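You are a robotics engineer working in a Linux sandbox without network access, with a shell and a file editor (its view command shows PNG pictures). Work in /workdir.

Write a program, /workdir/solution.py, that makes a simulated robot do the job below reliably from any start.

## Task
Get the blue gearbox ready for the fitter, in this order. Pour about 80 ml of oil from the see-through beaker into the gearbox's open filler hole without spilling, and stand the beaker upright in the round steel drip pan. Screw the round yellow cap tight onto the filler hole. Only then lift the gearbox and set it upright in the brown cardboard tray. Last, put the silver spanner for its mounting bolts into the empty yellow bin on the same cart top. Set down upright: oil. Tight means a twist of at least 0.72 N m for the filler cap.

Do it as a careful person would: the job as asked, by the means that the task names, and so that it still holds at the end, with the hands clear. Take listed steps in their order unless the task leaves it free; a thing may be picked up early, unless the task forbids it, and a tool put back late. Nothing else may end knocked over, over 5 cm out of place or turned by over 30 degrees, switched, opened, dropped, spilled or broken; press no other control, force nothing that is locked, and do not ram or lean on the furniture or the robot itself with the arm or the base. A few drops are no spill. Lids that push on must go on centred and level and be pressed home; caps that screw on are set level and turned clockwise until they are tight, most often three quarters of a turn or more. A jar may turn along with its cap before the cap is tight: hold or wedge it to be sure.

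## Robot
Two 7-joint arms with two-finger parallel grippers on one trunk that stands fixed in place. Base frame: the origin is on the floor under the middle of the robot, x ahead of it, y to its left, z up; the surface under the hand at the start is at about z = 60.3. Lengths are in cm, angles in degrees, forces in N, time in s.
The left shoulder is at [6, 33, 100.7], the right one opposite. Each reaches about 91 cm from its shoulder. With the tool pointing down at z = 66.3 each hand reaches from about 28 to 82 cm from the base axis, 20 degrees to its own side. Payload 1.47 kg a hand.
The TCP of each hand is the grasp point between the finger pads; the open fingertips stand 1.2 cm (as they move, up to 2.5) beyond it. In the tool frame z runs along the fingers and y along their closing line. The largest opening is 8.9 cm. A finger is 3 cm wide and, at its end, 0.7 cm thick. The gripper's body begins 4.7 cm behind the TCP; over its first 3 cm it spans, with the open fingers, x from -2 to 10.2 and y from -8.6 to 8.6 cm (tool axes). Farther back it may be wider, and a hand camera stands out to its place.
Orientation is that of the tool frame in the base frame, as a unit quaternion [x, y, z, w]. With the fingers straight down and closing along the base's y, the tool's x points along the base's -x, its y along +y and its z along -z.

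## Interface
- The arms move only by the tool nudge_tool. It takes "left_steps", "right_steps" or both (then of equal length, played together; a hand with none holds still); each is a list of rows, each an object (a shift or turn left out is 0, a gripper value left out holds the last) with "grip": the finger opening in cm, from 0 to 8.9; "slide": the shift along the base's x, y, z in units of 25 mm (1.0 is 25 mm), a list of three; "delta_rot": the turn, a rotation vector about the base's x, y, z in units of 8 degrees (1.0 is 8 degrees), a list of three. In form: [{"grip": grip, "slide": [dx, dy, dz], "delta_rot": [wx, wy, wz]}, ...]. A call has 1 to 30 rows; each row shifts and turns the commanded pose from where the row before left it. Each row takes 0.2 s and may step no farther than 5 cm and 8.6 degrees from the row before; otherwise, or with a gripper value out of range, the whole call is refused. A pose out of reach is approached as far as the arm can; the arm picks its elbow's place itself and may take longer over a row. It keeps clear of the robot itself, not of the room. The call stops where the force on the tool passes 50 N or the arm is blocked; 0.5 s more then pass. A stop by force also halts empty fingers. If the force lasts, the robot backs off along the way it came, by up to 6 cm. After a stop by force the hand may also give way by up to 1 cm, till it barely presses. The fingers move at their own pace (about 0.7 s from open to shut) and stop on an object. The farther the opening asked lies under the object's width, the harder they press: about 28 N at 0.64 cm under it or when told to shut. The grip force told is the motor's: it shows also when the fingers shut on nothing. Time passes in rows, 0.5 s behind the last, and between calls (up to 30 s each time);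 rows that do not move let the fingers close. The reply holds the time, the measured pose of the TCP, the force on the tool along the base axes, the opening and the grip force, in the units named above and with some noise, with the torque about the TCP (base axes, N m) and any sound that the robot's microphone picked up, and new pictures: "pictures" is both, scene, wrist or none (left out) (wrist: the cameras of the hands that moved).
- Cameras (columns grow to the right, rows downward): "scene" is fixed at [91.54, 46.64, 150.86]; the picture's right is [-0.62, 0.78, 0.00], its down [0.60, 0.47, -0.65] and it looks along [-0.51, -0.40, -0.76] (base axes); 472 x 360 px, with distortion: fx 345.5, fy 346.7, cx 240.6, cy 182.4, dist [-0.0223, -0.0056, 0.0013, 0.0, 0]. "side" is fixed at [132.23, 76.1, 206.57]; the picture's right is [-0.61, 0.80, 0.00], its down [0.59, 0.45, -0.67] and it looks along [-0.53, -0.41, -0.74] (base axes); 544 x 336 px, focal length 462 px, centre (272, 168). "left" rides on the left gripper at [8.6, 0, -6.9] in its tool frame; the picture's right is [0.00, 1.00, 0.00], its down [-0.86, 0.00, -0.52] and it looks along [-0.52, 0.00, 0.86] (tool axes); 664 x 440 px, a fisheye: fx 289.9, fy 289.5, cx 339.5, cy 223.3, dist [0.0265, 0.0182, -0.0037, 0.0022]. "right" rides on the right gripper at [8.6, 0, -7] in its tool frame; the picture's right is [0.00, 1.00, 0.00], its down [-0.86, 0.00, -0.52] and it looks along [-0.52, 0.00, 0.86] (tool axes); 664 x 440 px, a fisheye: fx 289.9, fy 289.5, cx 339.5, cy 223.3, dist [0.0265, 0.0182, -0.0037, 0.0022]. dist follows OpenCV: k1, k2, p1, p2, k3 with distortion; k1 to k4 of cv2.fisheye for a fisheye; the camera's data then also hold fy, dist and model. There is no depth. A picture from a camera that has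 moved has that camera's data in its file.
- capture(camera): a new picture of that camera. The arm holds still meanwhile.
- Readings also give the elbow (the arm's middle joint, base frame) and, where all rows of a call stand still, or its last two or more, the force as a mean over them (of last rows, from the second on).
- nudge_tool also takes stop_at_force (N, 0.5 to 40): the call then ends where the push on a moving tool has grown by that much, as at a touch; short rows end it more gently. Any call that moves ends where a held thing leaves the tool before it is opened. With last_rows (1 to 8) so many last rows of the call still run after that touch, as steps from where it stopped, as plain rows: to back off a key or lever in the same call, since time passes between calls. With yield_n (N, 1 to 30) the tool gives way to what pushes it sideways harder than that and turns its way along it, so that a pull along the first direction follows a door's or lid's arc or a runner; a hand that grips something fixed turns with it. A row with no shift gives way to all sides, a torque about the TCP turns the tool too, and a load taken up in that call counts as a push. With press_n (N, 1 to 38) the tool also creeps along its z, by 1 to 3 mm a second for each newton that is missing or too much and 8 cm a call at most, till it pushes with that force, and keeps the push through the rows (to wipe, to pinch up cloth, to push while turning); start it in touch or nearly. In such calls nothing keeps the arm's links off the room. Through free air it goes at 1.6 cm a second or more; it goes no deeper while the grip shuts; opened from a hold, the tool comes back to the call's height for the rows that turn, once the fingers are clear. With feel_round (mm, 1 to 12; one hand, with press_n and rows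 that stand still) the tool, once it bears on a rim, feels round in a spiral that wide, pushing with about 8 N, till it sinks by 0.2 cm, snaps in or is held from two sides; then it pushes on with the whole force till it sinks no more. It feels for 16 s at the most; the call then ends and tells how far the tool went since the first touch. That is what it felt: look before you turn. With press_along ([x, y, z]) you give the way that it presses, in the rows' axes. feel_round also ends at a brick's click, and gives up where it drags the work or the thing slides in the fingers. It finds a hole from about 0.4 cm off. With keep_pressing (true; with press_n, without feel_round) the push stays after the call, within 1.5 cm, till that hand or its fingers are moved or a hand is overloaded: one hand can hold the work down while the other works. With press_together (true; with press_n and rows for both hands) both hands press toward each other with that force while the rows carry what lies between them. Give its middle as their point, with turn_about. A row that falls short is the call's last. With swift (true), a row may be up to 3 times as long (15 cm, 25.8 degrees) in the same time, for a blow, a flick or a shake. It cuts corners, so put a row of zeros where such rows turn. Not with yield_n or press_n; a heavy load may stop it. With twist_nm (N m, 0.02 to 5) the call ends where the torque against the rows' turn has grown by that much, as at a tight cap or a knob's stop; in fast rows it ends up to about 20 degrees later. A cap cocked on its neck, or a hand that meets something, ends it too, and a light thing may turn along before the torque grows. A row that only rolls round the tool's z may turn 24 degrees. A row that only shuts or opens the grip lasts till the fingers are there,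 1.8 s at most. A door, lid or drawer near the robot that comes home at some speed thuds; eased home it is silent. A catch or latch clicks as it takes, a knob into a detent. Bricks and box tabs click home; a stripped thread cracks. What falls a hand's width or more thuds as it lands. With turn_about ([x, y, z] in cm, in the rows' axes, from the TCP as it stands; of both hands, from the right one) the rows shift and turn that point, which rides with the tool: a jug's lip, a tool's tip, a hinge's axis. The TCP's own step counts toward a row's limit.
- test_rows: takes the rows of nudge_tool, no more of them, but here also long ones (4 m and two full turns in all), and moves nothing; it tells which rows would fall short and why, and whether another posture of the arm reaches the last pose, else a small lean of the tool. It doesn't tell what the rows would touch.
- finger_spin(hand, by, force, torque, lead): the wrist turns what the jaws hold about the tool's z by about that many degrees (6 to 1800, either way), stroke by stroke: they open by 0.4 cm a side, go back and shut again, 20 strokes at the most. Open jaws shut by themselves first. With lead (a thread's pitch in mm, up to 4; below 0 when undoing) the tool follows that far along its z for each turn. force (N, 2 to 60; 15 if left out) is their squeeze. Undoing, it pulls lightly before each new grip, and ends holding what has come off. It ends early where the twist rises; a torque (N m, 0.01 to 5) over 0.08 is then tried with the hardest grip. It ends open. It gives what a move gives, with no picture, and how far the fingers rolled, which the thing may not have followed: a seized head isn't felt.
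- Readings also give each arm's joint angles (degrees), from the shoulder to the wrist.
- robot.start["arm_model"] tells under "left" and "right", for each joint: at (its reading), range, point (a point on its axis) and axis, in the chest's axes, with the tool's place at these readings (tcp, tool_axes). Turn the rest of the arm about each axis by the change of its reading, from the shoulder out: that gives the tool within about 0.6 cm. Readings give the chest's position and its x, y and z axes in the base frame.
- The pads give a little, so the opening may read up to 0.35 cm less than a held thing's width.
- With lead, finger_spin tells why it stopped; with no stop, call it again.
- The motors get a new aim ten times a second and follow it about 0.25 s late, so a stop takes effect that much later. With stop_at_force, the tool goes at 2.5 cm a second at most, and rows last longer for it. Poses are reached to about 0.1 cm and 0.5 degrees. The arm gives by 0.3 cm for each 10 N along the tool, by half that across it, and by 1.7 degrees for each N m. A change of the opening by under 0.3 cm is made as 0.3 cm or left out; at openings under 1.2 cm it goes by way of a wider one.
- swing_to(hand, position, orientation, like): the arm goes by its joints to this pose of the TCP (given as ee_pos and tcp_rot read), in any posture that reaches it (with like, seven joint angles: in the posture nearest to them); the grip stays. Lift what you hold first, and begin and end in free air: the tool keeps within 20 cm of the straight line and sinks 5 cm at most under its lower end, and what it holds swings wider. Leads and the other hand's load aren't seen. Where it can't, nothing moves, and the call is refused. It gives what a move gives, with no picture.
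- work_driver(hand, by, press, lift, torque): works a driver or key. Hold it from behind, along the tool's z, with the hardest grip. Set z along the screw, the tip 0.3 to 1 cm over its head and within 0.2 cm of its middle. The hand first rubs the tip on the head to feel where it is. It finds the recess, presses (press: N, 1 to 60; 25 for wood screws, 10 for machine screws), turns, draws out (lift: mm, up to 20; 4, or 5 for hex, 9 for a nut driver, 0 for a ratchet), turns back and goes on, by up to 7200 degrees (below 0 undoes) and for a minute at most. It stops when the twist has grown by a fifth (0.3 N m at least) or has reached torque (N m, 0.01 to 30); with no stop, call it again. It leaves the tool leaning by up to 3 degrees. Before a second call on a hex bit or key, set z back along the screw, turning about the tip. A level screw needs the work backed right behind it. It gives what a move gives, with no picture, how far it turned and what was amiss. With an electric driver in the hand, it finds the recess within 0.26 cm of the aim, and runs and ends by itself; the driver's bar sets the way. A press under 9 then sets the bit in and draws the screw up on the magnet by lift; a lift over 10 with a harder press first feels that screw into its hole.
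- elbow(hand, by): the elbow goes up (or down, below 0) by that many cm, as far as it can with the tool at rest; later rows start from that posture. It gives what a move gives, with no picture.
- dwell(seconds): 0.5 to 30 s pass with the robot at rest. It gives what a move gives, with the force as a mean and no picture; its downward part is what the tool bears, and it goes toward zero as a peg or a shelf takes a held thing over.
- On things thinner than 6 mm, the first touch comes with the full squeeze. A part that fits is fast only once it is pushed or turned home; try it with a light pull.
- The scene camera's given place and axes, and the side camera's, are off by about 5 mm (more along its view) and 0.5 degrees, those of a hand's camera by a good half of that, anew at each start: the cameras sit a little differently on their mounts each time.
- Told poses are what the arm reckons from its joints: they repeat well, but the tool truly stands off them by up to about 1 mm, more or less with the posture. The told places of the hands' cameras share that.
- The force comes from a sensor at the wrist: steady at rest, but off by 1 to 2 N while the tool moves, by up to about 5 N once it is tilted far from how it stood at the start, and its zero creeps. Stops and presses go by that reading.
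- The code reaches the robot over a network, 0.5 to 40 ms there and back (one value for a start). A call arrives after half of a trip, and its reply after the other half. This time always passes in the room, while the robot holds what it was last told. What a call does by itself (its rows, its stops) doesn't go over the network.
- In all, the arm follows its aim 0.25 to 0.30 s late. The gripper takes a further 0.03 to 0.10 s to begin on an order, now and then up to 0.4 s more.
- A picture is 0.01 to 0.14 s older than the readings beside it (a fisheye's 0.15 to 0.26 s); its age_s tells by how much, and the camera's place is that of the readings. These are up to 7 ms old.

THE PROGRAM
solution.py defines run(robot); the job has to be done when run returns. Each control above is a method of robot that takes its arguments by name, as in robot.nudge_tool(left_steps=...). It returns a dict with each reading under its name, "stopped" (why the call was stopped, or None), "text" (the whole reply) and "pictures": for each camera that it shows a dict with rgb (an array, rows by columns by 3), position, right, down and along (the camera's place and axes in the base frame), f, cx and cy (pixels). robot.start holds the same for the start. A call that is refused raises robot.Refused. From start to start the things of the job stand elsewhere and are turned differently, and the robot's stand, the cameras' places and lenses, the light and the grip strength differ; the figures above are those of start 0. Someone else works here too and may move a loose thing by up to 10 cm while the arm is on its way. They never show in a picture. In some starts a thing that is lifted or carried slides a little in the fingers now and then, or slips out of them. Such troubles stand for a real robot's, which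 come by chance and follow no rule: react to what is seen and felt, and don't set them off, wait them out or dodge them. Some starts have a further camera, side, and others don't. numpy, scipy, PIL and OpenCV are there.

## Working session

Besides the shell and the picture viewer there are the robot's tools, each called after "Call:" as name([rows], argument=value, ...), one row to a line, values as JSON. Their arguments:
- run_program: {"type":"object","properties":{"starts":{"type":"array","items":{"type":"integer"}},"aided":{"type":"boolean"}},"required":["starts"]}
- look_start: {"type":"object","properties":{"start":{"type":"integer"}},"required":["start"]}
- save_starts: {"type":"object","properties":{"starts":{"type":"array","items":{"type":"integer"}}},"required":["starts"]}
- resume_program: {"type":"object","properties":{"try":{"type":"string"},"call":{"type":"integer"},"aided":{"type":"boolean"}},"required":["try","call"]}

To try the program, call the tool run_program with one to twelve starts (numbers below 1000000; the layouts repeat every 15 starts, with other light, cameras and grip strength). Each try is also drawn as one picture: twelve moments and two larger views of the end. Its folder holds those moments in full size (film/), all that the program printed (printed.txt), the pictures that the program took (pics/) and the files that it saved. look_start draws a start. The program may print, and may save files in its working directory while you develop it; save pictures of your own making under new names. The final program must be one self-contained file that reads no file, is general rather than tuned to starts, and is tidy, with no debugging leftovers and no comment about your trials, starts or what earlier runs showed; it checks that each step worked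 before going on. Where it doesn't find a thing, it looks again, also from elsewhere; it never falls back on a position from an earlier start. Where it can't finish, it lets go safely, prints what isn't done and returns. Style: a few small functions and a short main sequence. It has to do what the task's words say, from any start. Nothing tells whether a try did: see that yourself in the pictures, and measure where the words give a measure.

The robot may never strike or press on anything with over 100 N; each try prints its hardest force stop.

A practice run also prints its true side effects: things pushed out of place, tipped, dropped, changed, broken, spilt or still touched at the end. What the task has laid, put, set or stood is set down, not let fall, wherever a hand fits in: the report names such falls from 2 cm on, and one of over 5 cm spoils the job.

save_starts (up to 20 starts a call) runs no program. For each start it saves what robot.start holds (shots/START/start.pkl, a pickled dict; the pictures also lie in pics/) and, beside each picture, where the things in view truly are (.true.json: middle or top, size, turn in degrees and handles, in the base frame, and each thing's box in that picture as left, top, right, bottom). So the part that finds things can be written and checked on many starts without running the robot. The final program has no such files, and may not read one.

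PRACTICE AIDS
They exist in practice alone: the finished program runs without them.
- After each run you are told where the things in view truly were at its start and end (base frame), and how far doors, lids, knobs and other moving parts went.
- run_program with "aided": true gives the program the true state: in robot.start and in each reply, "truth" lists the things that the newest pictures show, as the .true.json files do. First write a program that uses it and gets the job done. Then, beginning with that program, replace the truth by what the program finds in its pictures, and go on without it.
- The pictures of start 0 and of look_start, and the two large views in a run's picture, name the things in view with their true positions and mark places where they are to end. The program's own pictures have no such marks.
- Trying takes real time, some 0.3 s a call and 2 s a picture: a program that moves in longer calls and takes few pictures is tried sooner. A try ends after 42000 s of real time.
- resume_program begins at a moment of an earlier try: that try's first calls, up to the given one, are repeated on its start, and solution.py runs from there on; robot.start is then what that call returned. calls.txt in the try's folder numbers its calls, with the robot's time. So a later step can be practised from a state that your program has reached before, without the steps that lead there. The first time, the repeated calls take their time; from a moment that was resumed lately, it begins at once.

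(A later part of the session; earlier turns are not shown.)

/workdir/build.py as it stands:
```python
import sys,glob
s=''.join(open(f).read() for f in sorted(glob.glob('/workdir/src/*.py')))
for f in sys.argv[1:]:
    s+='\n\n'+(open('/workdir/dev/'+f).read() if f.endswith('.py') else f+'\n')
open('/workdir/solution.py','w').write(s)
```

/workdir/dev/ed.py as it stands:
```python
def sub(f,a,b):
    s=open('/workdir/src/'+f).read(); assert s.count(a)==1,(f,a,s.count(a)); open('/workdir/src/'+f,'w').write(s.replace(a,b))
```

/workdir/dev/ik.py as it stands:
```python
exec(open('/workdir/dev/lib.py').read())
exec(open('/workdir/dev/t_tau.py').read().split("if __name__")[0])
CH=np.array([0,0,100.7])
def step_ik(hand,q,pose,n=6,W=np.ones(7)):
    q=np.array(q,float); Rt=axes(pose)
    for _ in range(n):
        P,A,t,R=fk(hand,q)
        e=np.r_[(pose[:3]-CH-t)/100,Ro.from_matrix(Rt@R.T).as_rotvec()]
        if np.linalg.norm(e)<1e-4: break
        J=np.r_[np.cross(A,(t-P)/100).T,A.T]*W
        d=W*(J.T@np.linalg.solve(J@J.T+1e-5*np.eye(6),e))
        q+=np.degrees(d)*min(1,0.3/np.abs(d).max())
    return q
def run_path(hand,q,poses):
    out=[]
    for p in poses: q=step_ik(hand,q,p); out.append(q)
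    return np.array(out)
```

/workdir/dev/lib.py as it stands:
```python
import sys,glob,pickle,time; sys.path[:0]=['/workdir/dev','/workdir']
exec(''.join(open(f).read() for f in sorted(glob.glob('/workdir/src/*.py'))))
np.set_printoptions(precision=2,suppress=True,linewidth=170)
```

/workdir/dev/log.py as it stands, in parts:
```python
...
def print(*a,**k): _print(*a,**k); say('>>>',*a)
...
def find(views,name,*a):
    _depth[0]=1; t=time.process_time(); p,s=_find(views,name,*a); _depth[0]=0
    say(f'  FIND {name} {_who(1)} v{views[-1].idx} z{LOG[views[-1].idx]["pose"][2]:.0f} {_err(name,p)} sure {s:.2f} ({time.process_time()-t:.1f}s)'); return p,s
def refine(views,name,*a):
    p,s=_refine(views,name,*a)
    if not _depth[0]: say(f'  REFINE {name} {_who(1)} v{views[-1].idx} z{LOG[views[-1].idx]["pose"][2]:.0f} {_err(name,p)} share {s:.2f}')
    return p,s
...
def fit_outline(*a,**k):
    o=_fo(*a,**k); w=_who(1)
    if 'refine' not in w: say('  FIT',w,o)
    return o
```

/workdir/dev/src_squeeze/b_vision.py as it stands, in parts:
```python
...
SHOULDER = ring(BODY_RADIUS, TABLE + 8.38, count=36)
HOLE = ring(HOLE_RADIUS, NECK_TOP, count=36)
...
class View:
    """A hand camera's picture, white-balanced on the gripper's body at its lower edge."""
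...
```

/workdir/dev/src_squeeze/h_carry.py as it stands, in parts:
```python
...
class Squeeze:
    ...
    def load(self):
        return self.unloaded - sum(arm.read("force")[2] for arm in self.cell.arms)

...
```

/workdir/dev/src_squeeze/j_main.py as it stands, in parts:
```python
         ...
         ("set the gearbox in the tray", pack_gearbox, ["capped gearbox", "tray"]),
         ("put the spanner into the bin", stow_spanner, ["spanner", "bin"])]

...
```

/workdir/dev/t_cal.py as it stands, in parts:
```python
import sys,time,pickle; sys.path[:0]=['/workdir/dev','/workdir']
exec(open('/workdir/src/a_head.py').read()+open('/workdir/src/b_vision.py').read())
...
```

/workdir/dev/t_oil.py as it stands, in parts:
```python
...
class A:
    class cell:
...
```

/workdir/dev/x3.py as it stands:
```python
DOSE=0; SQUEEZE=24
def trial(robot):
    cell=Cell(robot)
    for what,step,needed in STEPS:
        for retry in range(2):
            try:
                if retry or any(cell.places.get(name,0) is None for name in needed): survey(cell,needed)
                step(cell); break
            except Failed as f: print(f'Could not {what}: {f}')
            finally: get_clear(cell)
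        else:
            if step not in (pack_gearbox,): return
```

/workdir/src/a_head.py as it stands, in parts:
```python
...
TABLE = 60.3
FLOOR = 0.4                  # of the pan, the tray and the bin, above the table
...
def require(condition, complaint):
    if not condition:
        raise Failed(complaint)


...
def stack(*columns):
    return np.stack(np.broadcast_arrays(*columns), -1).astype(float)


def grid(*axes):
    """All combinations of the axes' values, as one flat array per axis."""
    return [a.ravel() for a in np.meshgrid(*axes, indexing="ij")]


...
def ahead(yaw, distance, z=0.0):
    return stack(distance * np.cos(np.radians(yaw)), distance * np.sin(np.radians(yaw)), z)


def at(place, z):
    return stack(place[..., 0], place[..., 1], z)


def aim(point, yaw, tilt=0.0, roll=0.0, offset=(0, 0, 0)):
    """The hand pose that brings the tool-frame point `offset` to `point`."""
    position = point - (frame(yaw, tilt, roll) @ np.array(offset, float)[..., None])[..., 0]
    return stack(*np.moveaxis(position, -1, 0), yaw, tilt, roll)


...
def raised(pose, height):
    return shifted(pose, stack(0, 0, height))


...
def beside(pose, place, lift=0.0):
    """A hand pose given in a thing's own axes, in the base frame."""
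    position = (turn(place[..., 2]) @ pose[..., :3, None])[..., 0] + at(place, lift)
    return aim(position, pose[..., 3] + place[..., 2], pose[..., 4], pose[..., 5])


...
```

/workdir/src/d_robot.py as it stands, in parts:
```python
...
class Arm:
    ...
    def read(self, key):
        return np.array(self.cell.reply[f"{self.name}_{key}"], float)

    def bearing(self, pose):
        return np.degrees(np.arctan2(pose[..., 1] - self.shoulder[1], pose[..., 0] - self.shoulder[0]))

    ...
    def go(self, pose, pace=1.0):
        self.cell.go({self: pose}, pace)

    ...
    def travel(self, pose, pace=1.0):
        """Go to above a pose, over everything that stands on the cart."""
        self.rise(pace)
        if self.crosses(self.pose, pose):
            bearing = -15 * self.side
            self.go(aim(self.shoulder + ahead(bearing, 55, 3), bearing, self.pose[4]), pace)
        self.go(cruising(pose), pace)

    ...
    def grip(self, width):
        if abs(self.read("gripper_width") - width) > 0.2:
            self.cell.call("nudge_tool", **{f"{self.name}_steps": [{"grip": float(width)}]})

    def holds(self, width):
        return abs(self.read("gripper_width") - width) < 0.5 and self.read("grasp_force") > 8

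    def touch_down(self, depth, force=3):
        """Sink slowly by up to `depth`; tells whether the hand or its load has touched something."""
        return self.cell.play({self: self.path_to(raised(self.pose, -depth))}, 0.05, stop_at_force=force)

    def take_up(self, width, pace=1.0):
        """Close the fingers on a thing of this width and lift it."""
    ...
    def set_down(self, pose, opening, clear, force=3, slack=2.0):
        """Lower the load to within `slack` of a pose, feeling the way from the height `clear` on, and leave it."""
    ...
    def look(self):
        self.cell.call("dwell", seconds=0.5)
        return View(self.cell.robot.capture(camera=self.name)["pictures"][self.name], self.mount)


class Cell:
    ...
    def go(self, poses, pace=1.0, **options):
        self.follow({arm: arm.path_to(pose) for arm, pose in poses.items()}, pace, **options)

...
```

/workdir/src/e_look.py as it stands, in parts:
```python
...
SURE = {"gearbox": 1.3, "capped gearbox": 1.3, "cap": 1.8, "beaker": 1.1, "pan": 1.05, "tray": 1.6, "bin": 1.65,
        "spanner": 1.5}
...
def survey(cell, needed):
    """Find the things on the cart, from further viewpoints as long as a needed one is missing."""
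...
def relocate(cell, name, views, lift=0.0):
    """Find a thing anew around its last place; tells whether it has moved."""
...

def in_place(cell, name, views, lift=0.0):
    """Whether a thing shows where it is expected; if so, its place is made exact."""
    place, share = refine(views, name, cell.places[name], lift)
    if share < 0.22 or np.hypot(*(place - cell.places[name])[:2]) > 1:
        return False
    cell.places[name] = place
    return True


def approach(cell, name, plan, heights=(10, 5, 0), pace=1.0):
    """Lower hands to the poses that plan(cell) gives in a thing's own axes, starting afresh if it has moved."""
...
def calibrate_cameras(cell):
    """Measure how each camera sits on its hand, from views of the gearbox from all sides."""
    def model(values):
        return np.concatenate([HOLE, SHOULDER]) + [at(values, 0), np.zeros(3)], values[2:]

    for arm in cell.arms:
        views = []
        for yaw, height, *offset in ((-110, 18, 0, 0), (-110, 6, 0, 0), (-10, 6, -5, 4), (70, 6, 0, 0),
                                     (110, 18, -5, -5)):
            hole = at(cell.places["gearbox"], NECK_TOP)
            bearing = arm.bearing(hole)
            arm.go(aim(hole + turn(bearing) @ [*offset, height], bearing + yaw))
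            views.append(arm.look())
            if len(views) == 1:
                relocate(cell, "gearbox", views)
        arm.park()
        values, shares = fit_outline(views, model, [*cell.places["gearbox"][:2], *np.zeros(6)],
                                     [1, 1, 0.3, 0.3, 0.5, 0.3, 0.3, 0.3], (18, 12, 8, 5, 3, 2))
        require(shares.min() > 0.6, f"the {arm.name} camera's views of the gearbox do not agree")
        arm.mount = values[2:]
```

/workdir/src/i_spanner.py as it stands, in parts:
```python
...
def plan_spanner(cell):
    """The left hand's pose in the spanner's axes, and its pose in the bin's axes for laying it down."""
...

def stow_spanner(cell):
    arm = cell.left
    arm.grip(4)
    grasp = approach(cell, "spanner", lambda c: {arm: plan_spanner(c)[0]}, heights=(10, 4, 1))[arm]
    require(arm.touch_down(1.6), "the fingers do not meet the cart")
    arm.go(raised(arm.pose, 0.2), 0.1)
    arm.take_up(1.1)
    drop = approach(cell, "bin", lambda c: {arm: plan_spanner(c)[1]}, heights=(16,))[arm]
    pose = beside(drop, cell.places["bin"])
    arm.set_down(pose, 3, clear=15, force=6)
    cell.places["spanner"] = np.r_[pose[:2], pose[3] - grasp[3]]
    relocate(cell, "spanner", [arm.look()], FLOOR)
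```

```bash
cd /workdir; cat > /tmp/e2.py <<'EOF'
import sys; sys.path.insert(0,'/workdir/dev')
from ed import sub
s=open('/workdir/src/i_spanner.py').read()
s=s[:s.index('def stow_spanner')]+'''def spanner_in_bin(cell):
    """Look down into the bin; tells whether the spanner lies there."""
    arm, over = cell.left, at(cell.places["bin"], TABLE + 32)
    arm.travel(aim(over - ahead(arm.bearing(over), 10), arm.bearing(over), 28))
    views = [arm.look()]
    relocate(cell, "bin", views)
    middle = cell.places["bin"][:2]
    return find(views, "spanner", middle - 7, middle + 7, FLOOR)[1] > SURE["spanner"]


def stow_spanner(cell):
    arm = cell.left
    if spanner_in_bin(cell):
        return
    if cell.places["spanner"] is None:
        survey(cell, ["spanner"])
    arm.grip(4)
    approach(cell, "spanner", lambda c: {arm: plan_spanner(c)[0]}, heights=(10, 4, 1))
    drop = beside(plan_spanner(cell)[1], cell.places["bin"])
    require(arm.touch_down(1.6), "the fingers do not meet the cart")
    arm.go(raised(arm.pose, 0.1), 0.1)
    cell.places["spanner"] = None
    arm.take_up(1.3)
    arm.travel(drop)
    arm.go(raised(drop, 16))
    require(in_place(cell, "bin", [arm.look()], slack=2), "the bin has moved")
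    require(arm.holds(1.3), "the spanner has slipped out")
    arm.set_down(drop, 3, clear=15, force=6)
    require(spanner_in_bin(cell), "the spanner does not show in the bin")
'''
open('/workdir/src/i_spanner.py','w').write(s)
sub('e_look.py','def in_place(cell, name, views, lift=0.0):','def in_place(cell, name, views, slack=1.0):')
sub('e_look.py','refine(views, name, cell.places[name], lift)','refine(views, name, cell.places[name])')
sub('e_look.py','[:2]) > 1:','[:2]) > slack:')
sub('j_main.py','["spanner", "bin"])]','["bin"])]')
EOF
python3 /tmp/e2.py; cat dev/t_cal.py | head -60; grep "FIT calib\|FIT trial/calib" runs/018_start*/log.txt | cut -c1-200
```

```text
import sys,time,pickle; sys.path[:0]=['/workdir/dev','/workdir']
exec(open('/workdir/src/a_head.py').read()+open('/workdir/src/b_vision.py').read())
import data
from mont import mont
np.set_printoptions(precision=2,suppress=True,linewidth=170)
D=data.logs(); M={}; ims=[]
def draw(v,edges,mount=None,sc=2,crop=440):
    im=cv2.resize(v.camera['rgb'][:,:,::-1],None,fx=sc,fy=sc,interpolation=cv2.INTER_CUBIC); uv=(v.pixels(edges[:,0],mount)+.5)*sc-.5
    for p in uv: cv2.circle(im,(int(round(p[0])),int(round(p[1]))),1,(0,0,255),-1)
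    m=uv.mean(0).astype(int); x=int(np.clip(m[0]-crop//2,0,im.shape[1]-crop)); y=int(np.clip(m[1]-crop//2,0,im.shape[0]-crop))
    return im[y:y+crop,x:x+crop].copy()
if __name__=='__main__':
  for n,log in D.items():
    tr=data.truth(log)['gearbox']
    for hand in ('left','right'):
        V=[View(e['pic'],np.zeros(6)) for e in log if e['tag']=='cal' and e['hand']==hand]
        def model(v): return np.concatenate([ring(v[8],v[9],v[0],v[1],count=48),ring(v[10],v[11],v[0],v[1],count=48)]),v[2:8]
        x,sh=fit_outline(V,model,[tr[0]+.2,tr[1]-.2,0,0,0,0,0,0,HOLE_RADIUS,NECK_TOP,5.6,68.6],[1,1,.3,.3,.5,.3,.3,.3,1,.001,1,1],(12,8,5,3,2))
        print(n,hand,x[:2]-tr[:2],x[2:8],x[8:],sh); M[n,hand]=x[2:8]
        if n in (2,6) and hand=='right': ims+=[draw(v,*model(x)) for v in V]
  pickle.dump(M,open('/workdir/dev/mounts.pkl','wb')); mont(ims,5,'/workdir/v/a.png',.9)
runs/018_start0/log.txt:  FIT trial/calibrate_cameras/fit_outline (array([29.74, -5.77,  0.19,  0.06, -0.84,  0.11, -0.04,  0.56]), array([0.97, 0.99, 0.95, 0.94, 0.95], dtype=float32))
runs/018_start0/log.txt:  FIT trial/calibrate_cameras/fit_outline (array([29.75, -5.76,  0.09,  0.09,  0.23,  0.16,  0.19,  0.25]), array([0.93, 0.93, 0.96, 0.98, 0.97], dtype=float32))
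runs/018_start10/log.txt:  FIT trial/calibrate_cameras/fit_outline (array([ 37.5 , -10.74,   0.28,   0.21,   0.16,  -0.18,  -0.12,  -0.09]), array([0.97, 0.98, 0.99, 0.98, 0.93], dtype=float32))
runs/018_start10/log.txt:  FIT trial/calibrate_cameras/fit_outline (array([ 37.51, -10.77,  -0.23,   0.25,  -0.14,   0.  ,   0.08,  -0.14]), array([0.96, 0.96, 0.99, 0.97, 0.98], dtype=float32))
runs/018_start11/log.txt:  FIT trial/calibrate_cameras/fit_outline (array([ 35.9 , -15.86,  -0.02,   0.15,   0.08,  -0.01,   0.14,   0.01]), array([0.96, 0.96, 0.96, 0.98, 0.96], dtype=float32))
runs/018_start11/log.txt:  FIT trial/calibrate_cameras/fit_outline (array([ 35.97, -15.85,  -0.28,   0.16,   0.72,   0.05,   0.13,   0.34]), array([0.95, 0.96, 0.97, 0.94, 0.99], dtype=float32))
runs/018_start12/log.txt:  FIT trial/calibrate_cameras/fit_outline (array([ 42.28, -21.67,   0.09,  -0.29,  -0.1 ,  -0.17,  -0.21,  -0.23]), array([0.99, 0.99, 0.93, 0.95, 0.95], dtype=float32))
runs/018_start12/log.txt:  FIT trial/calibrate_cameras/fit_outline (array([ 42.13, -21.7 ,   0.12,  -0.37,  -0.12,   0.19,   0.29,  -0.04]), array([0.95, 0.93, 0.97, 0.9 , 0.97], dtype=float32))
runs/018_start13/log.txt:  FIT trial/calibrate_cameras/fit_outline (array([33.75, -4.45, -0.37, -0.22,  0.15,  0.18, -0.1 , -0.14]), array([0.93, 1.  , 0.94, 0.83, 0.95], dtype=float32))
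runs/018_start13/log.txt:  FIT trial/calibrate_cameras/fit_outline (array([33.56, -4.2 , -0.46, -0.1 , -0.09,  0.32,  1.66, -2.8 ]), array([0.9 , 0.93, 0.96, 0.55, 0.91], dtype=float32))
runs/018_start13/log.txt:  FIT trial/calibrate_cameras/fit_outline (array([33.75, -4.46, -0.38, -0.21,  0.16,  0.27, -0.14,  0.05]), array([0.95, 0.95, 0.97, 0.86, 0.93], dtype=float32))
runs/018_start13/log.txt:  FIT trial/calibrate_cameras/fit_outline (array([33.54, -4.19, -0.52, -0.07, -0.07,  0.38,  1.86, -2.91]), array([0.9 , 0.93, 0.94, 0.53, 0.89], dtype=float32))
runs/018_start2/log.txt:  FIT trial/calibrate_cameras/fit_outline (array([ 36.26, -11.99,   0.31,  -0.25,   0.01,  -0.04,   0.11,   0.11]), array([0.98, 0.98, 1.  , 0.91, 0.92], dtype=float32))
runs/018_start2/log.txt:  FIT trial/calibrate_cameras/fit_outline (array([ 36.32, -12.04,  -0.08,   0.18,  -0.52,  -0.56,  -0.29,   0.07]), array([0.97, 0.99, 0.93, 0.96, 0.98], dtype=float32))
runs/018_start3/log.txt:  FIT trial/calibrate_cameras/fit_outline (array([36.25,  2.68,  0.18,  0.16,  0.14, -0.14,  0.46, -0.2 ]), array([0.93, 0.99, 0.93, 0.98, 0.93], dtype=float32))
runs/018_start3/log.txt:  FIT trial/calibrate_cameras/fit_outline (array([36.39,  2.68,  0.08, -0.34,  0.51, -0.4 , -0.02,  0.08]), array([0.94, 0.94, 0.94, 0.95, 0.99], dtype=float32))
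runs/018_start5/log.txt:  FIT trial/calibrate_cameras/fit_outline (array([50.07, -3.53,  0.08, -0.19, -0.11, -0.19,  0.02,  0.2 ]), array([0.96, 0.94, 0.92, 0.97, 0.93], dtype=float32))
runs/018_start5/log.txt:  FIT trial/calibrate_cameras/fit_outline (array([50.15, -3.54, -0.11, -0.16, -0.62, -0.11,  0.06,  0.19]), array([0.98, 0.96, 1.  , 0.94, 0.97], dtype=float32))
runs/018_start6/log.txt:  FIT trial/calibrate_cameras/fit_outline (array([48.36, -6.85, -0.04, -0.21,  0.48, -0.16,  0.08, -0.36]), array([0.99, 0.99, 0.98, 0.91, 0.97], dtype=float32))
runs/018_start6/log.txt:  FIT trial/calibrate_cameras/fit_outline (array([48.31, -6.84,  0.07, -0.14,  0.2 ,  0.21,  0.03,  0.07]), array([0.94, 0.97, 0.97, 0.94, 1.  ], dtype=float32))
runs/018_start7/log.txt:  FIT trial/calibrate_cameras/fit_outline (array([35.27, -4.03, -0.06,  0.06, -0.16,  0.21,  0.15, -0.25]), array([1.  , 1.  , 0.95, 0.98, 0.98], dtype=float32))
runs/018_start7/log.txt:  FIT trial/calibrate_cameras/fit_outline (array([35.22, -3.95,  0.19, -0.09, -0.28, -0.47,  0.06, -0.08]), array([0.93, 0.92, 0.96, 0.93, 1.  ], dtype=float32))
runs/018_start8/log.txt:  FIT trial/calibrate_cameras/fit_outline (array([ 40.2 , -19.59,   0.13,   0.07,   0.3 ,  -0.02,   0.06,  -0.08]), array([0.95, 0.98, 1.  , 0.92, 0.89], dtype=float32))
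runs/018_start8/log.txt:  FIT trial/calibrate_cameras/fit_outline (array([ 40.11, -19.63,   0.23,   0.28,   0.24,  -0.  ,   0.08,   0.17]), array([0.98, 0.99, 0.95, 0.97, 0.95], dtype=float32))
runs/018_start9/log.txt:  FIT trial/calibrate_cameras/fit_outline (array([46.3 , -3.91,  0.02, -0.25,  0.48, -0.28,  0.2 , -0.11]), array([1.  , 0.97, 0.98, 0.96, 0.99], dtype=float32))
runs/018_start9/log.txt:  FIT trial/calibrate_cameras/fit_outline (array([46.37, -3.87,  0.02,  0.08,  0.38,  0.03, -0.08, -0.21]), array([0.97, 0.97, 0.96, 0.98, 0.99], dtype=float32))
```

```bash
cd /workdir; cat > dev/t_cal2.py <<'EOF'
exec(open('/workdir/dev/lib.py').read())
rng=np.random.default_rng(0)
def model(values): return np.concatenate([HOLE, SHOULDER]) + [at(values, 0), np.zeros(3)], values[2:]
SP=[1, 1, 0.3, 0.3, 0.5, 0.3, 0.3, 0.3]
def old(views,p): return fit_outline(views, model, [*p[:2], *np.zeros(6)],SP,(18, 12, 8, 5, 3, 2))
def multi(views,p):
    fits=[fit_outline(views, model, [*p[:2], x,y,*np.zeros(4)],SP,(18,10, 5, 3, 2)) for x,y in ((0,0),(.4,.4),(.4,-.4),(-.4,.4),(-.4,-.4))]
    return max(fits,key=lambda f:f[1].mean())
for n in (13,0,2,3,11,12):
    L=pickle.load(open(f'/workdir/runs/018_start{n}/log.pkl','rb'))
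    for hand in ('left','right'):
        E=[e for e in L if 'calibrate' in e['who'] and e['hand']==hand][:5]
        for k in range(3):
            d=rng.normal(0,.25,3)*(k>0)
            V=[]
            for e in E:
                pic=dict(e['pic']); pic['position']=np.array(pic['position'])+d@np.array([pic['right'],pic['down'],pic['along']]); V.append(View(pic,np.zeros(6)))
            p,_=find(V[:1],'gearbox',E[0]['places']['gearbox'][:2]-3,E[0]['places']['gearbox'][:2]+3)
            s=f'{n} {hand} {d}'
            for f in (old,multi):
                t=time.time(); v,sh=f(V,p); v[2:5]+=d; s+=f' | {v[2:]} {sh.min():.2f} {time.time()-t:.1f}s'
            print(s,flush=True)
EOF
export OMP_NUM_THREADS=1; python3 dev/t_cal2.py
```

```text
13 left [ 0. -0.  0.] | [-0.37 -0.22  0.15  0.18 -0.1  -0.15] 0.83 0.1s | [-0.37 -0.22  0.15  0.18 -0.1  -0.14] 0.84 0.5s
13 left [ 0.03 -0.13  0.09] | [-0.37 -0.22  0.15  0.18 -0.1  -0.14] 0.83 0.1s | [-0.37 -0.22  0.15  0.18 -0.1  -0.14] 0.84 0.4s
13 left [ 0.33  0.24 -0.18] | [-0.46  0.28  0.37  0.29  2.38 -4.46] 0.32 0.1s | [-0.37  0.33  0.4   0.38  1.58 -3.08] 0.32 0.5s
13 right [-0. -0.  0.] | [-0.47 -0.1  -0.09  0.32  1.7  -2.86] 0.52 0.1s | [-0.07 -0.39 -0.27  0.01 -0.06 -0.12] 0.91 0.6s
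13 right [-0.58 -0.05 -0.31] | [-0.07 -0.39 -0.27  0.01 -0.06 -0.11] 0.91 0.1s | [-0.06 -0.39 -0.27  0.01 -0.07 -0.12] 0.91 0.5s
13 right [-0.18 -0.14 -0.08] | [-0.06 -0.39 -0.27  0.01 -0.06 -0.12] 0.91 0.1s | [-0.07 -0.39 -0.27  0.01 -0.06 -0.11] 0.91 0.5s
0 left [ 0.  0. -0.] | [ 0.2   0.06 -0.83  0.11 -0.04  0.56] 0.94 0.1s | [ 0.2   0.06 -0.84  0.11 -0.04  0.56] 0.94 0.4s
0 left [ 0.34 -0.17  0.09] | [ 0.2   0.06 -0.83  0.11 -0.06  0.56] 0.94 0.1s | [ 0.2   0.06 -0.83  0.11 -0.05  0.56] 0.94 0.3s
0 left [ 0.23  0.02 -0.19] | [ 0.2   0.06 -0.84  0.11 -0.05  0.57] 0.94 0.1s | [ 0.2   0.06 -0.84  0.11 -0.05  0.56] 0.94 0.3s
0 right [-0. -0.  0.] | [0.09 0.09 0.23 0.16 0.19 0.25] 0.93 0.1s | [0.09 0.09 0.23 0.17 0.19 0.25] 0.93 0.3s
0 right [-0.25 -0.05 -0.04] | [0.09 0.09 0.23 0.17 0.19 0.25] 0.93 0.1s | [0.09 0.09 0.23 0.17 0.19 0.25] 0.93 0.4s
0 right [0.14 0.05 0.09] | [0.09 0.09 0.23 0.16 0.18 0.25] 0.93 0.1s | [0.09 0.09 0.23 0.16 0.18 0.25] 0.93 0.4s
2 left [-0. -0.  0.] | [ 0.31 -0.25  0.01 -0.04  0.11  0.11] 0.91 0.1s | [ 0.32 -0.25  0.   -0.03  0.1   0.12] 0.91 0.4s
2 left [ 0.37 -0.31  0.38] | [ 0.32 -0.25  0.01 -0.04  0.11  0.12] 0.91 0.1s | [ 0.32 -0.25  0.01 -0.04  0.1   0.12] 0.91 0.4s
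2 left [0.34 0.2  0.07] | [ 0.32 -0.25  0.01 -0.04  0.11  0.12] 0.91 0.1s | [ 0.32 -0.25  0.   -0.04  0.1   0.12] 0.91 0.5s
2 right [-0.  0.  0.] | [-0.08  0.18 -0.52 -0.56 -0.29  0.07] 0.93 0.1s | [-0.08  0.18 -0.52 -0.56 -0.29  0.07] 0.93 0.5s
2 right [0.45 0.33 0.09] | [-0.08  0.18 -0.52 -0.55 -0.29  0.07] 0.93 0.1s | [-0.08  0.18 -0.52 -0.56 -0.28  0.07] 0.93 0.5s
2 right [-0.3  -0.    0.16] | [-0.08  0.18 -0.52 -0.56 -0.28  0.06] 0.93 0.1s | [-0.09  0.18 -0.52 -0.56 -0.27  0.07] 0.93 0.5s
3 left [-0.  0.  0.] | [ 0.18  0.16  0.14 -0.15  0.46 -0.2 ] 0.93 0.1s | [ 0.18  0.16  0.14 -0.14  0.45 -0.19] 0.93 0.4s
3 left [ 0.17 -0.3  -0.17] | [ 0.18  0.16  0.14 -0.14  0.45 -0.19] 0.93 0.1s | [ 0.18  0.16  0.14 -0.14  0.45 -0.19] 0.93 0.5s
3 left [-0.11 -0.29  0.43] | [ 0.18  0.16  0.14 -0.14  0.45 -0.19] 0.93 0.1s | [ 0.18  0.16  0.14 -0.14  0.45 -0.19] 0.93 0.5s
3 right [-0.  0. -0.] | [ 0.08 -0.34  0.51 -0.4  -0.02  0.08] 0.94 0.1s | [ 0.08 -0.34  0.51 -0.4  -0.02  0.08] 0.94 0.4s
3 right [0.4  0.33 0.16] | [-0.27 -0.05  0.66 -0.04  1.65 -2.5 ] 0.45 0.1s | [ 0.08 -0.34  0.52 -0.4  -0.01  0.08] 0.94 0.6s
3 right [-0.55  0.01  0.17] | [ 0.08 -0.34  0.51 -0.4  -0.02  0.08] 0.94 0.1s | [ 0.08 -0.34  0.51 -0.4  -0.02  0.08] 0.94 0.6s
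11 left [ 0. -0.  0.] | [-0.02  0.15  0.08 -0.01  0.14  0.01] 0.96 0.1s | [-0.02  0.15  0.08 -0.01  0.14  0.01] 0.96 0.4s
11 left [-0.33 -0.17  0.23] | [-0.02  0.15  0.08 -0.01  0.15  0.01] 0.96 0.1s | [-0.02  0.15  0.08 -0.01  0.15  0.01] 0.96 0.4s
11 left [0.01 0.5  0.05] | [-0.02  0.15  0.08 -0.    0.14  0.01] 0.96 0.1s | [-0.02  0.15  0.08 -0.01  0.15  0.01] 0.96 0.4s
11 right [-0. -0. -0.] | [-0.28  0.16  0.72  0.05  0.13  0.34] 0.94 0.1s | [-0.28  0.17  0.72  0.06  0.14  0.34] 0.94 0.4s
11 right [-0.32  0.16  0.15] | [-0.28  0.17  0.72  0.06  0.14  0.33] 0.94 0.1s | [-0.28  0.17  0.72  0.06  0.13  0.34] 0.94 0.4s
11 right [ 0.32 -0.19  0.42] | [-0.28  0.16  0.72  0.05  0.13  0.33] 0.94 0.1s | [-0.28  0.17  0.72  0.06  0.14  0.34] 0.94 0.6s
12 left [-0.  0. -0.] | [ 0.09 -0.29 -0.1  -0.17 -0.2  -0.23] 0.93 0.1s | [ 0.09 -0.29 -0.1  -0.17 -0.21 -0.22] 0.93 0.5s
12 left [-0.18  0.06  0.26] | [ 0.09 -0.29 -0.1  -0.17 -0.21 -0.22] 0.93 0.1s | [ 0.09 -0.29 -0.1  -0.17 -0.2  -0.23] 0.93 0.5s
12 left [ 0.04 -0.15 -0.34] | [ 0.09 -0.29 -0.1  -0.17 -0.21 -0.22] 0.93 0.1s | [ 0.09 -0.29 -0.1  -0.17 -0.21 -0.22] 0.93 0.4s
12 right [-0.  0.  0.] | [ 0.12 -0.37 -0.12  0.18  0.29 -0.04] 0.90 0.1s | [ 0.12 -0.37 -0.12  0.18  0.29 -0.04] 0.90 0.5s
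12 right [-0.04 -0.27  0.22] | [ 0.12 -0.37 -0.12  0.19  0.29 -0.05] 0.90 0.1s | [ 0.12 -0.37 -0.12  0.18  0.29 -0.05] 0.90 0.5s
12 right [-0.32 -0.18  0.16] | [ 0.12 -0.37 -0.12  0.19  0.29 -0.05] 0.90 0.1s | [ 0.12 -0.37 -0.12  0.18  0.28 -0.04] 0.90 0.5s
```

```bash
cd /workdir; cat > /tmp/e3.py <<'EOF'
import sys; sys.path.insert(0,'/workdir/dev')
from ed import sub
sub('e_look.py','''        values, shares = fit_outline(views, model, [*cell.places["gearbox"][:2], *np.zeros(6)],
                                     [1, 1, 0.3, 0.3, 0.5, 0.3, 0.3, 0.3], (18, 12, 8, 5, 3, 2))
''','''        guesses = stack(*cell.places["gearbox"][:2], *grid(*[np.linspace(-0.6, 0.6, 4)] * 2), 0, 0, 0, 0)
        fits = [fit_outline(views, model, guess, [1, 1, 0.5, 0.5, 0.5, 0.3, 0.3, 0.3], (16, 10, 5, 3, 2))
                for guess in guesses]
        values, shares = max(fits, key=lambda fit: fit[1].mean())
''')
EOF
python3 /tmp/e3.py
sed -i 's/for x,y in ((0,0),(.4,.4),(.4,-.4),(-.4,.4),(-.4,-.4))/for x,y in zip(*grid(*[np.linspace(-.6,.6,4)]*2))/; s/(18,10, 5, 3, 2)/(16,10,5,3,2)/; s/for n in (13,0,2,3,11,12)/for n in (13,3)/; s/range(3)/range(5)/; s/rng.normal(0,.25,3)/rng.normal(0,.3,3)/; s/^SP=.*/SP=[1,1,.5,.5,.5,.3,.3,.3]/' dev/t_cal2.py
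export OMP_NUM_THREADS=1; python3 dev/t_cal2.py | cut -d'|' -f1,3
sed -i 's/^class R: start=.*/exec(open("\/workdir\/dev\/ik.py").read())\nclass R: start={"chest position":[0,0,100.7],"arm_model":M}/' dev/t_plan.py; python3 dev/t_plan.py oil cap spanner | cut -c1-250
```

```text
13 left [ 0. -0.  0.] | [-0.37 -0.22  0.15  0.18 -0.09 -0.15] 0.83 1.7s
13 left [ 0.03 -0.16  0.11] | [-0.37 -0.22  0.15  0.18 -0.1  -0.14] 0.84 1.6s
13 left [ 0.39  0.28 -0.21] | [-0.01  0.12  0.25  0.39  0.24 -0.85] 0.30 1.9s
13 left [-0.38 -0.19  0.01] | [-0.37 -0.22  0.15  0.18 -0.09 -0.14] 0.84 1.8s
13 left [-0.7  -0.07 -0.37] | [-0.37 -0.22  0.15  0.18 -0.1  -0.14] 0.84 1.6s
13 right [-0. -0. -0.] | [-0.06 -0.39 -0.27  0.01 -0.06 -0.12] 0.91 1.8s
13 right [ 0.12  0.31 -0.04] | [-0.06 -0.39 -0.27  0.02 -0.07 -0.12] 0.91 1.8s
13 right [ 0.41 -0.2   0.11] | [-0.06 -0.38 -0.27  0.02 -0.07 -0.12] 0.91 1.7s
13 right [ 0.27  0.03 -0.22] | [-0.07 -0.39 -0.27  0.01 -0.06 -0.11] 0.91 1.8s
13 right [-0.28 -0.14  0.07] | [-0.07 -0.39 -0.27  0.01 -0.06 -0.11] 0.91 1.6s
3 left [-0. -0. -0.] | [ 0.18  0.16  0.14 -0.14  0.45 -0.18] 0.93 1.6s
3 left [0.16 0.06 0.11] | [ 0.18  0.15  0.14 -0.15  0.46 -0.2 ] 0.93 1.5s
3 left [-0.2  -0.04  0.24] | [ 0.18  0.16  0.14 -0.14  0.45 -0.19] 0.93 1.8s
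3 left [ 0.45 -0.38  0.45] | [ 0.18  0.16  0.14 -0.14  0.45 -0.19] 0.93 1.7s
3 left [0.4  0.23 0.08] | [ 0.18  0.16  0.14 -0.14  0.45 -0.18] 0.93 1.5s
3 right [-0.  0.  0.] | [ 0.08 -0.34  0.51 -0.4  -0.02  0.08] 0.94 1.4s
3 right [0.54 0.39 0.11] | [ 0.08 -0.34  0.51 -0.4  -0.02  0.08] 0.94 1.9s
3 right [-0.36 -0.    0.2 ] | [ 0.08 -0.34  0.52 -0.4  -0.01  0.07] 0.94 1.8s
3 right [-0.39  0.12  0.13] | [ 0.08 -0.34  0.51 -0.4  -0.01  0.07] 0.94 1.8s
3 right [ 0.21 -0.36 -0.2 ] | [ 0.08 -0.34  0.51 -0.41 -0.01  0.07] 0.94 1.6s
0 2.1 [1.6, 1.1, 1.9, 0.6, 1.5, 2.8, 1.8] 245.0 20.0 225.0 10.0 310.0 {'right': ([146.,  65., -30.]), 'left': ([16.,  0.,  0.])} (([  0.,   0.,  63., 180.,   0.,   0.]), ([  0.,   0.,  63., 330.,   0.,   0.]))
1 1.7 [1.5, 0.8, 1.6, 0.7, 1.3, 2.5, 2.0] 245.0 70.0 225.0 350.0 0.0 {'right': ([445.,  65.,   0.]), 'left': ([435.,   0.,   0.])} (([  0.,   0.,  63., 180.,   0.,   0.]), ([ 0.,  0., 63., 30.,  0.,  0.]))
2 1.7 [1.6, 1.0, 1.6, 0.7, 1.5, 2.3, 3.1] 255.0 345.0 240.0 0.0 260.0 {'right': ([98., 65.,  0.]), 'left': ([-2.,  0.,  0.])} (([ 0.,  0., 63.,  0.,  0.,  0.]), ([  0.,  -3.,  63., 180.,   0.,  24.]))
3 2.1 [2.2, 1.1, 1.5, 0.8, 1.3, 5.3, 2.6] 60.0 235.0 250.0 90.0 190.0 {'left': ([179.,  45.,  15.]), 'right': ([189.,   0.,   0.])} (([ 0.,  0., 63.,  0.,  0.,  0.]), ([-1.,  0., 63., 30.,  0.,  0.]))
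4 2.1 [1.6, 1.7, 1.8, 0.7, 1.5, 2.8, 1.9] 270.0 225.0 250.0 350.0 210.0 {'right': ([162.,  65.,   0.]), 'left': ([302.,   0.,   0.])} (([  0.,   0.,  63., 180.,   0.,   0.]), ([  0.,   0.,  63., 330.,   0.,   0.]))
5 2.0 [1.7, 1.1, 1.6, 0.8, 1.4, 2.7, 1.9] 60.0 310.0 250.0 310.0 90.0 {'left': ([260.,  45.,  30.]), 'right': ([330.,   0.,   0.])} (([ 0.,  0., 63.,  0.,  0.,  0.]), ([  0.,   0.,  63., 330.,   0.,   0.]))
6 2.0 [1.8, 0.9, 1.4, 0.8, 1.4, 2.4, 3.5] 45.0 70.0 230.0 30.0 10.0 {'right': ([435.,  65.,   0.]), 'left': ([435.,   0.,   0.])} (([  0.,   0.,  63., 180.,   0.,   0.]), ([ 0.,  3., 63.,  0.,  0., 24.]))
7 1.9 [4.5, 0.9, 1.6, 0.7, 1.5, 2.6, 1.6] 45.0 60.0 270.0 20.0 350.0 {'right': ([100.,  65.,  30.]), 'left': ([-90.,   0.,   0.])} (([ 0.,  0., 63.,  0.,  0.,  0.]), ([ 0.,  0., 63., 30.,  0.,  0.]))
8 1.9 [1.9, 2.0, 1.5, 0.7, 1.3, 2.7, 3.0] 55.0 295.0 250.0 350.0 210.0 {'left': ([223.,  65.,  30.]), 'right': ([33.,  0.,  0.])} (([  0.,   0.,  63., 180.,   0.,   0.]), ([ -1.,  -2.,  63.,  15.,   0., -12.]))
9 1.9 [1.7, 0.8, 1.6, 0.8, 1.4, 2.5, 2.1] 50.0 65.0 225.0 350.0 350.0 {'right': ([93., 65.,  0.]), 'left': ([83.,  0.,  0.])} (([ 0.,  0., 63.,  0.,  0.,  0.]), ([ -1.,   0.,  63., 330.,   0.,   0.]))
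10 1.6 [1.5, 1.4, 1.6, 0.7, 1.3, 2.3, 2.7] 245.0 225.0 235.0 10.0 120.0 {'left': ([236.,  65.,   0.]), 'right': ([376.,   0.,   0.])} (([  0.,   0.,  63., 180.,   0.,   0.]), ([ 0.,  3., 63.,  0.,  0., 24.]))
11 1.7 [1.5, 1.5, 1.6, 0.8, 1.4, 3.1, 2.6] 290.0 240.0 230.0 0.0 170.0 {'left': ([272.,  65., -30.]), 'right': ([42.,  0.,  0.])} (([ 0.,  0., 63.,  0.,  0.,  0.]), ([  0.,  -2.,  63.,   0.,   0., -12.]))
12 1.9 [1.9, 1.5, 1.4, 0.8, 1.3, 2.8, 4.0] 30.0 35.0 240.0 350.0 340.0 {'right': ([449.,  65., -30.]), 'left': ([319.,   0.,   0.])} (([ 0.,  0., 63.,  0.,  0.,  0.]), ([ -2.,  -1.,  63.,  30.,   0., -24.]))
13 2.0 [1.6, 0.9, 1.5, 0.6, 1.4, 3.0, 2.2] 55.0 5.0 230.0 10.0 300.0 {'right': ([158.,  65., -30.]), 'left': ([28.,  0.,  0.])} (([  0.,   0.,  63., 180.,   0.,   0.]), ([ 0.,  0., 63., 30.,  0.,  0.]))
14 2.0 [1.5, 1.0, 1.6, 0.7, 1.5, 2.8, 1.8] 255.0 25.0 220.0 50.0 310.0 {'right': ([143.,  65., -30.]), 'left': ([13.,  0.,  0.])} (([ 0.,  0., 63.,  0.,  0.,  0.]), ([ 0.,  0., 63., 30.,  0.,  0.]))
```

```bash
cd /workdir; python3 build.py log.py x3.py; python3 -c "import ast;ast.parse(open('solution.py').read())"
```

```text
(no output)
```

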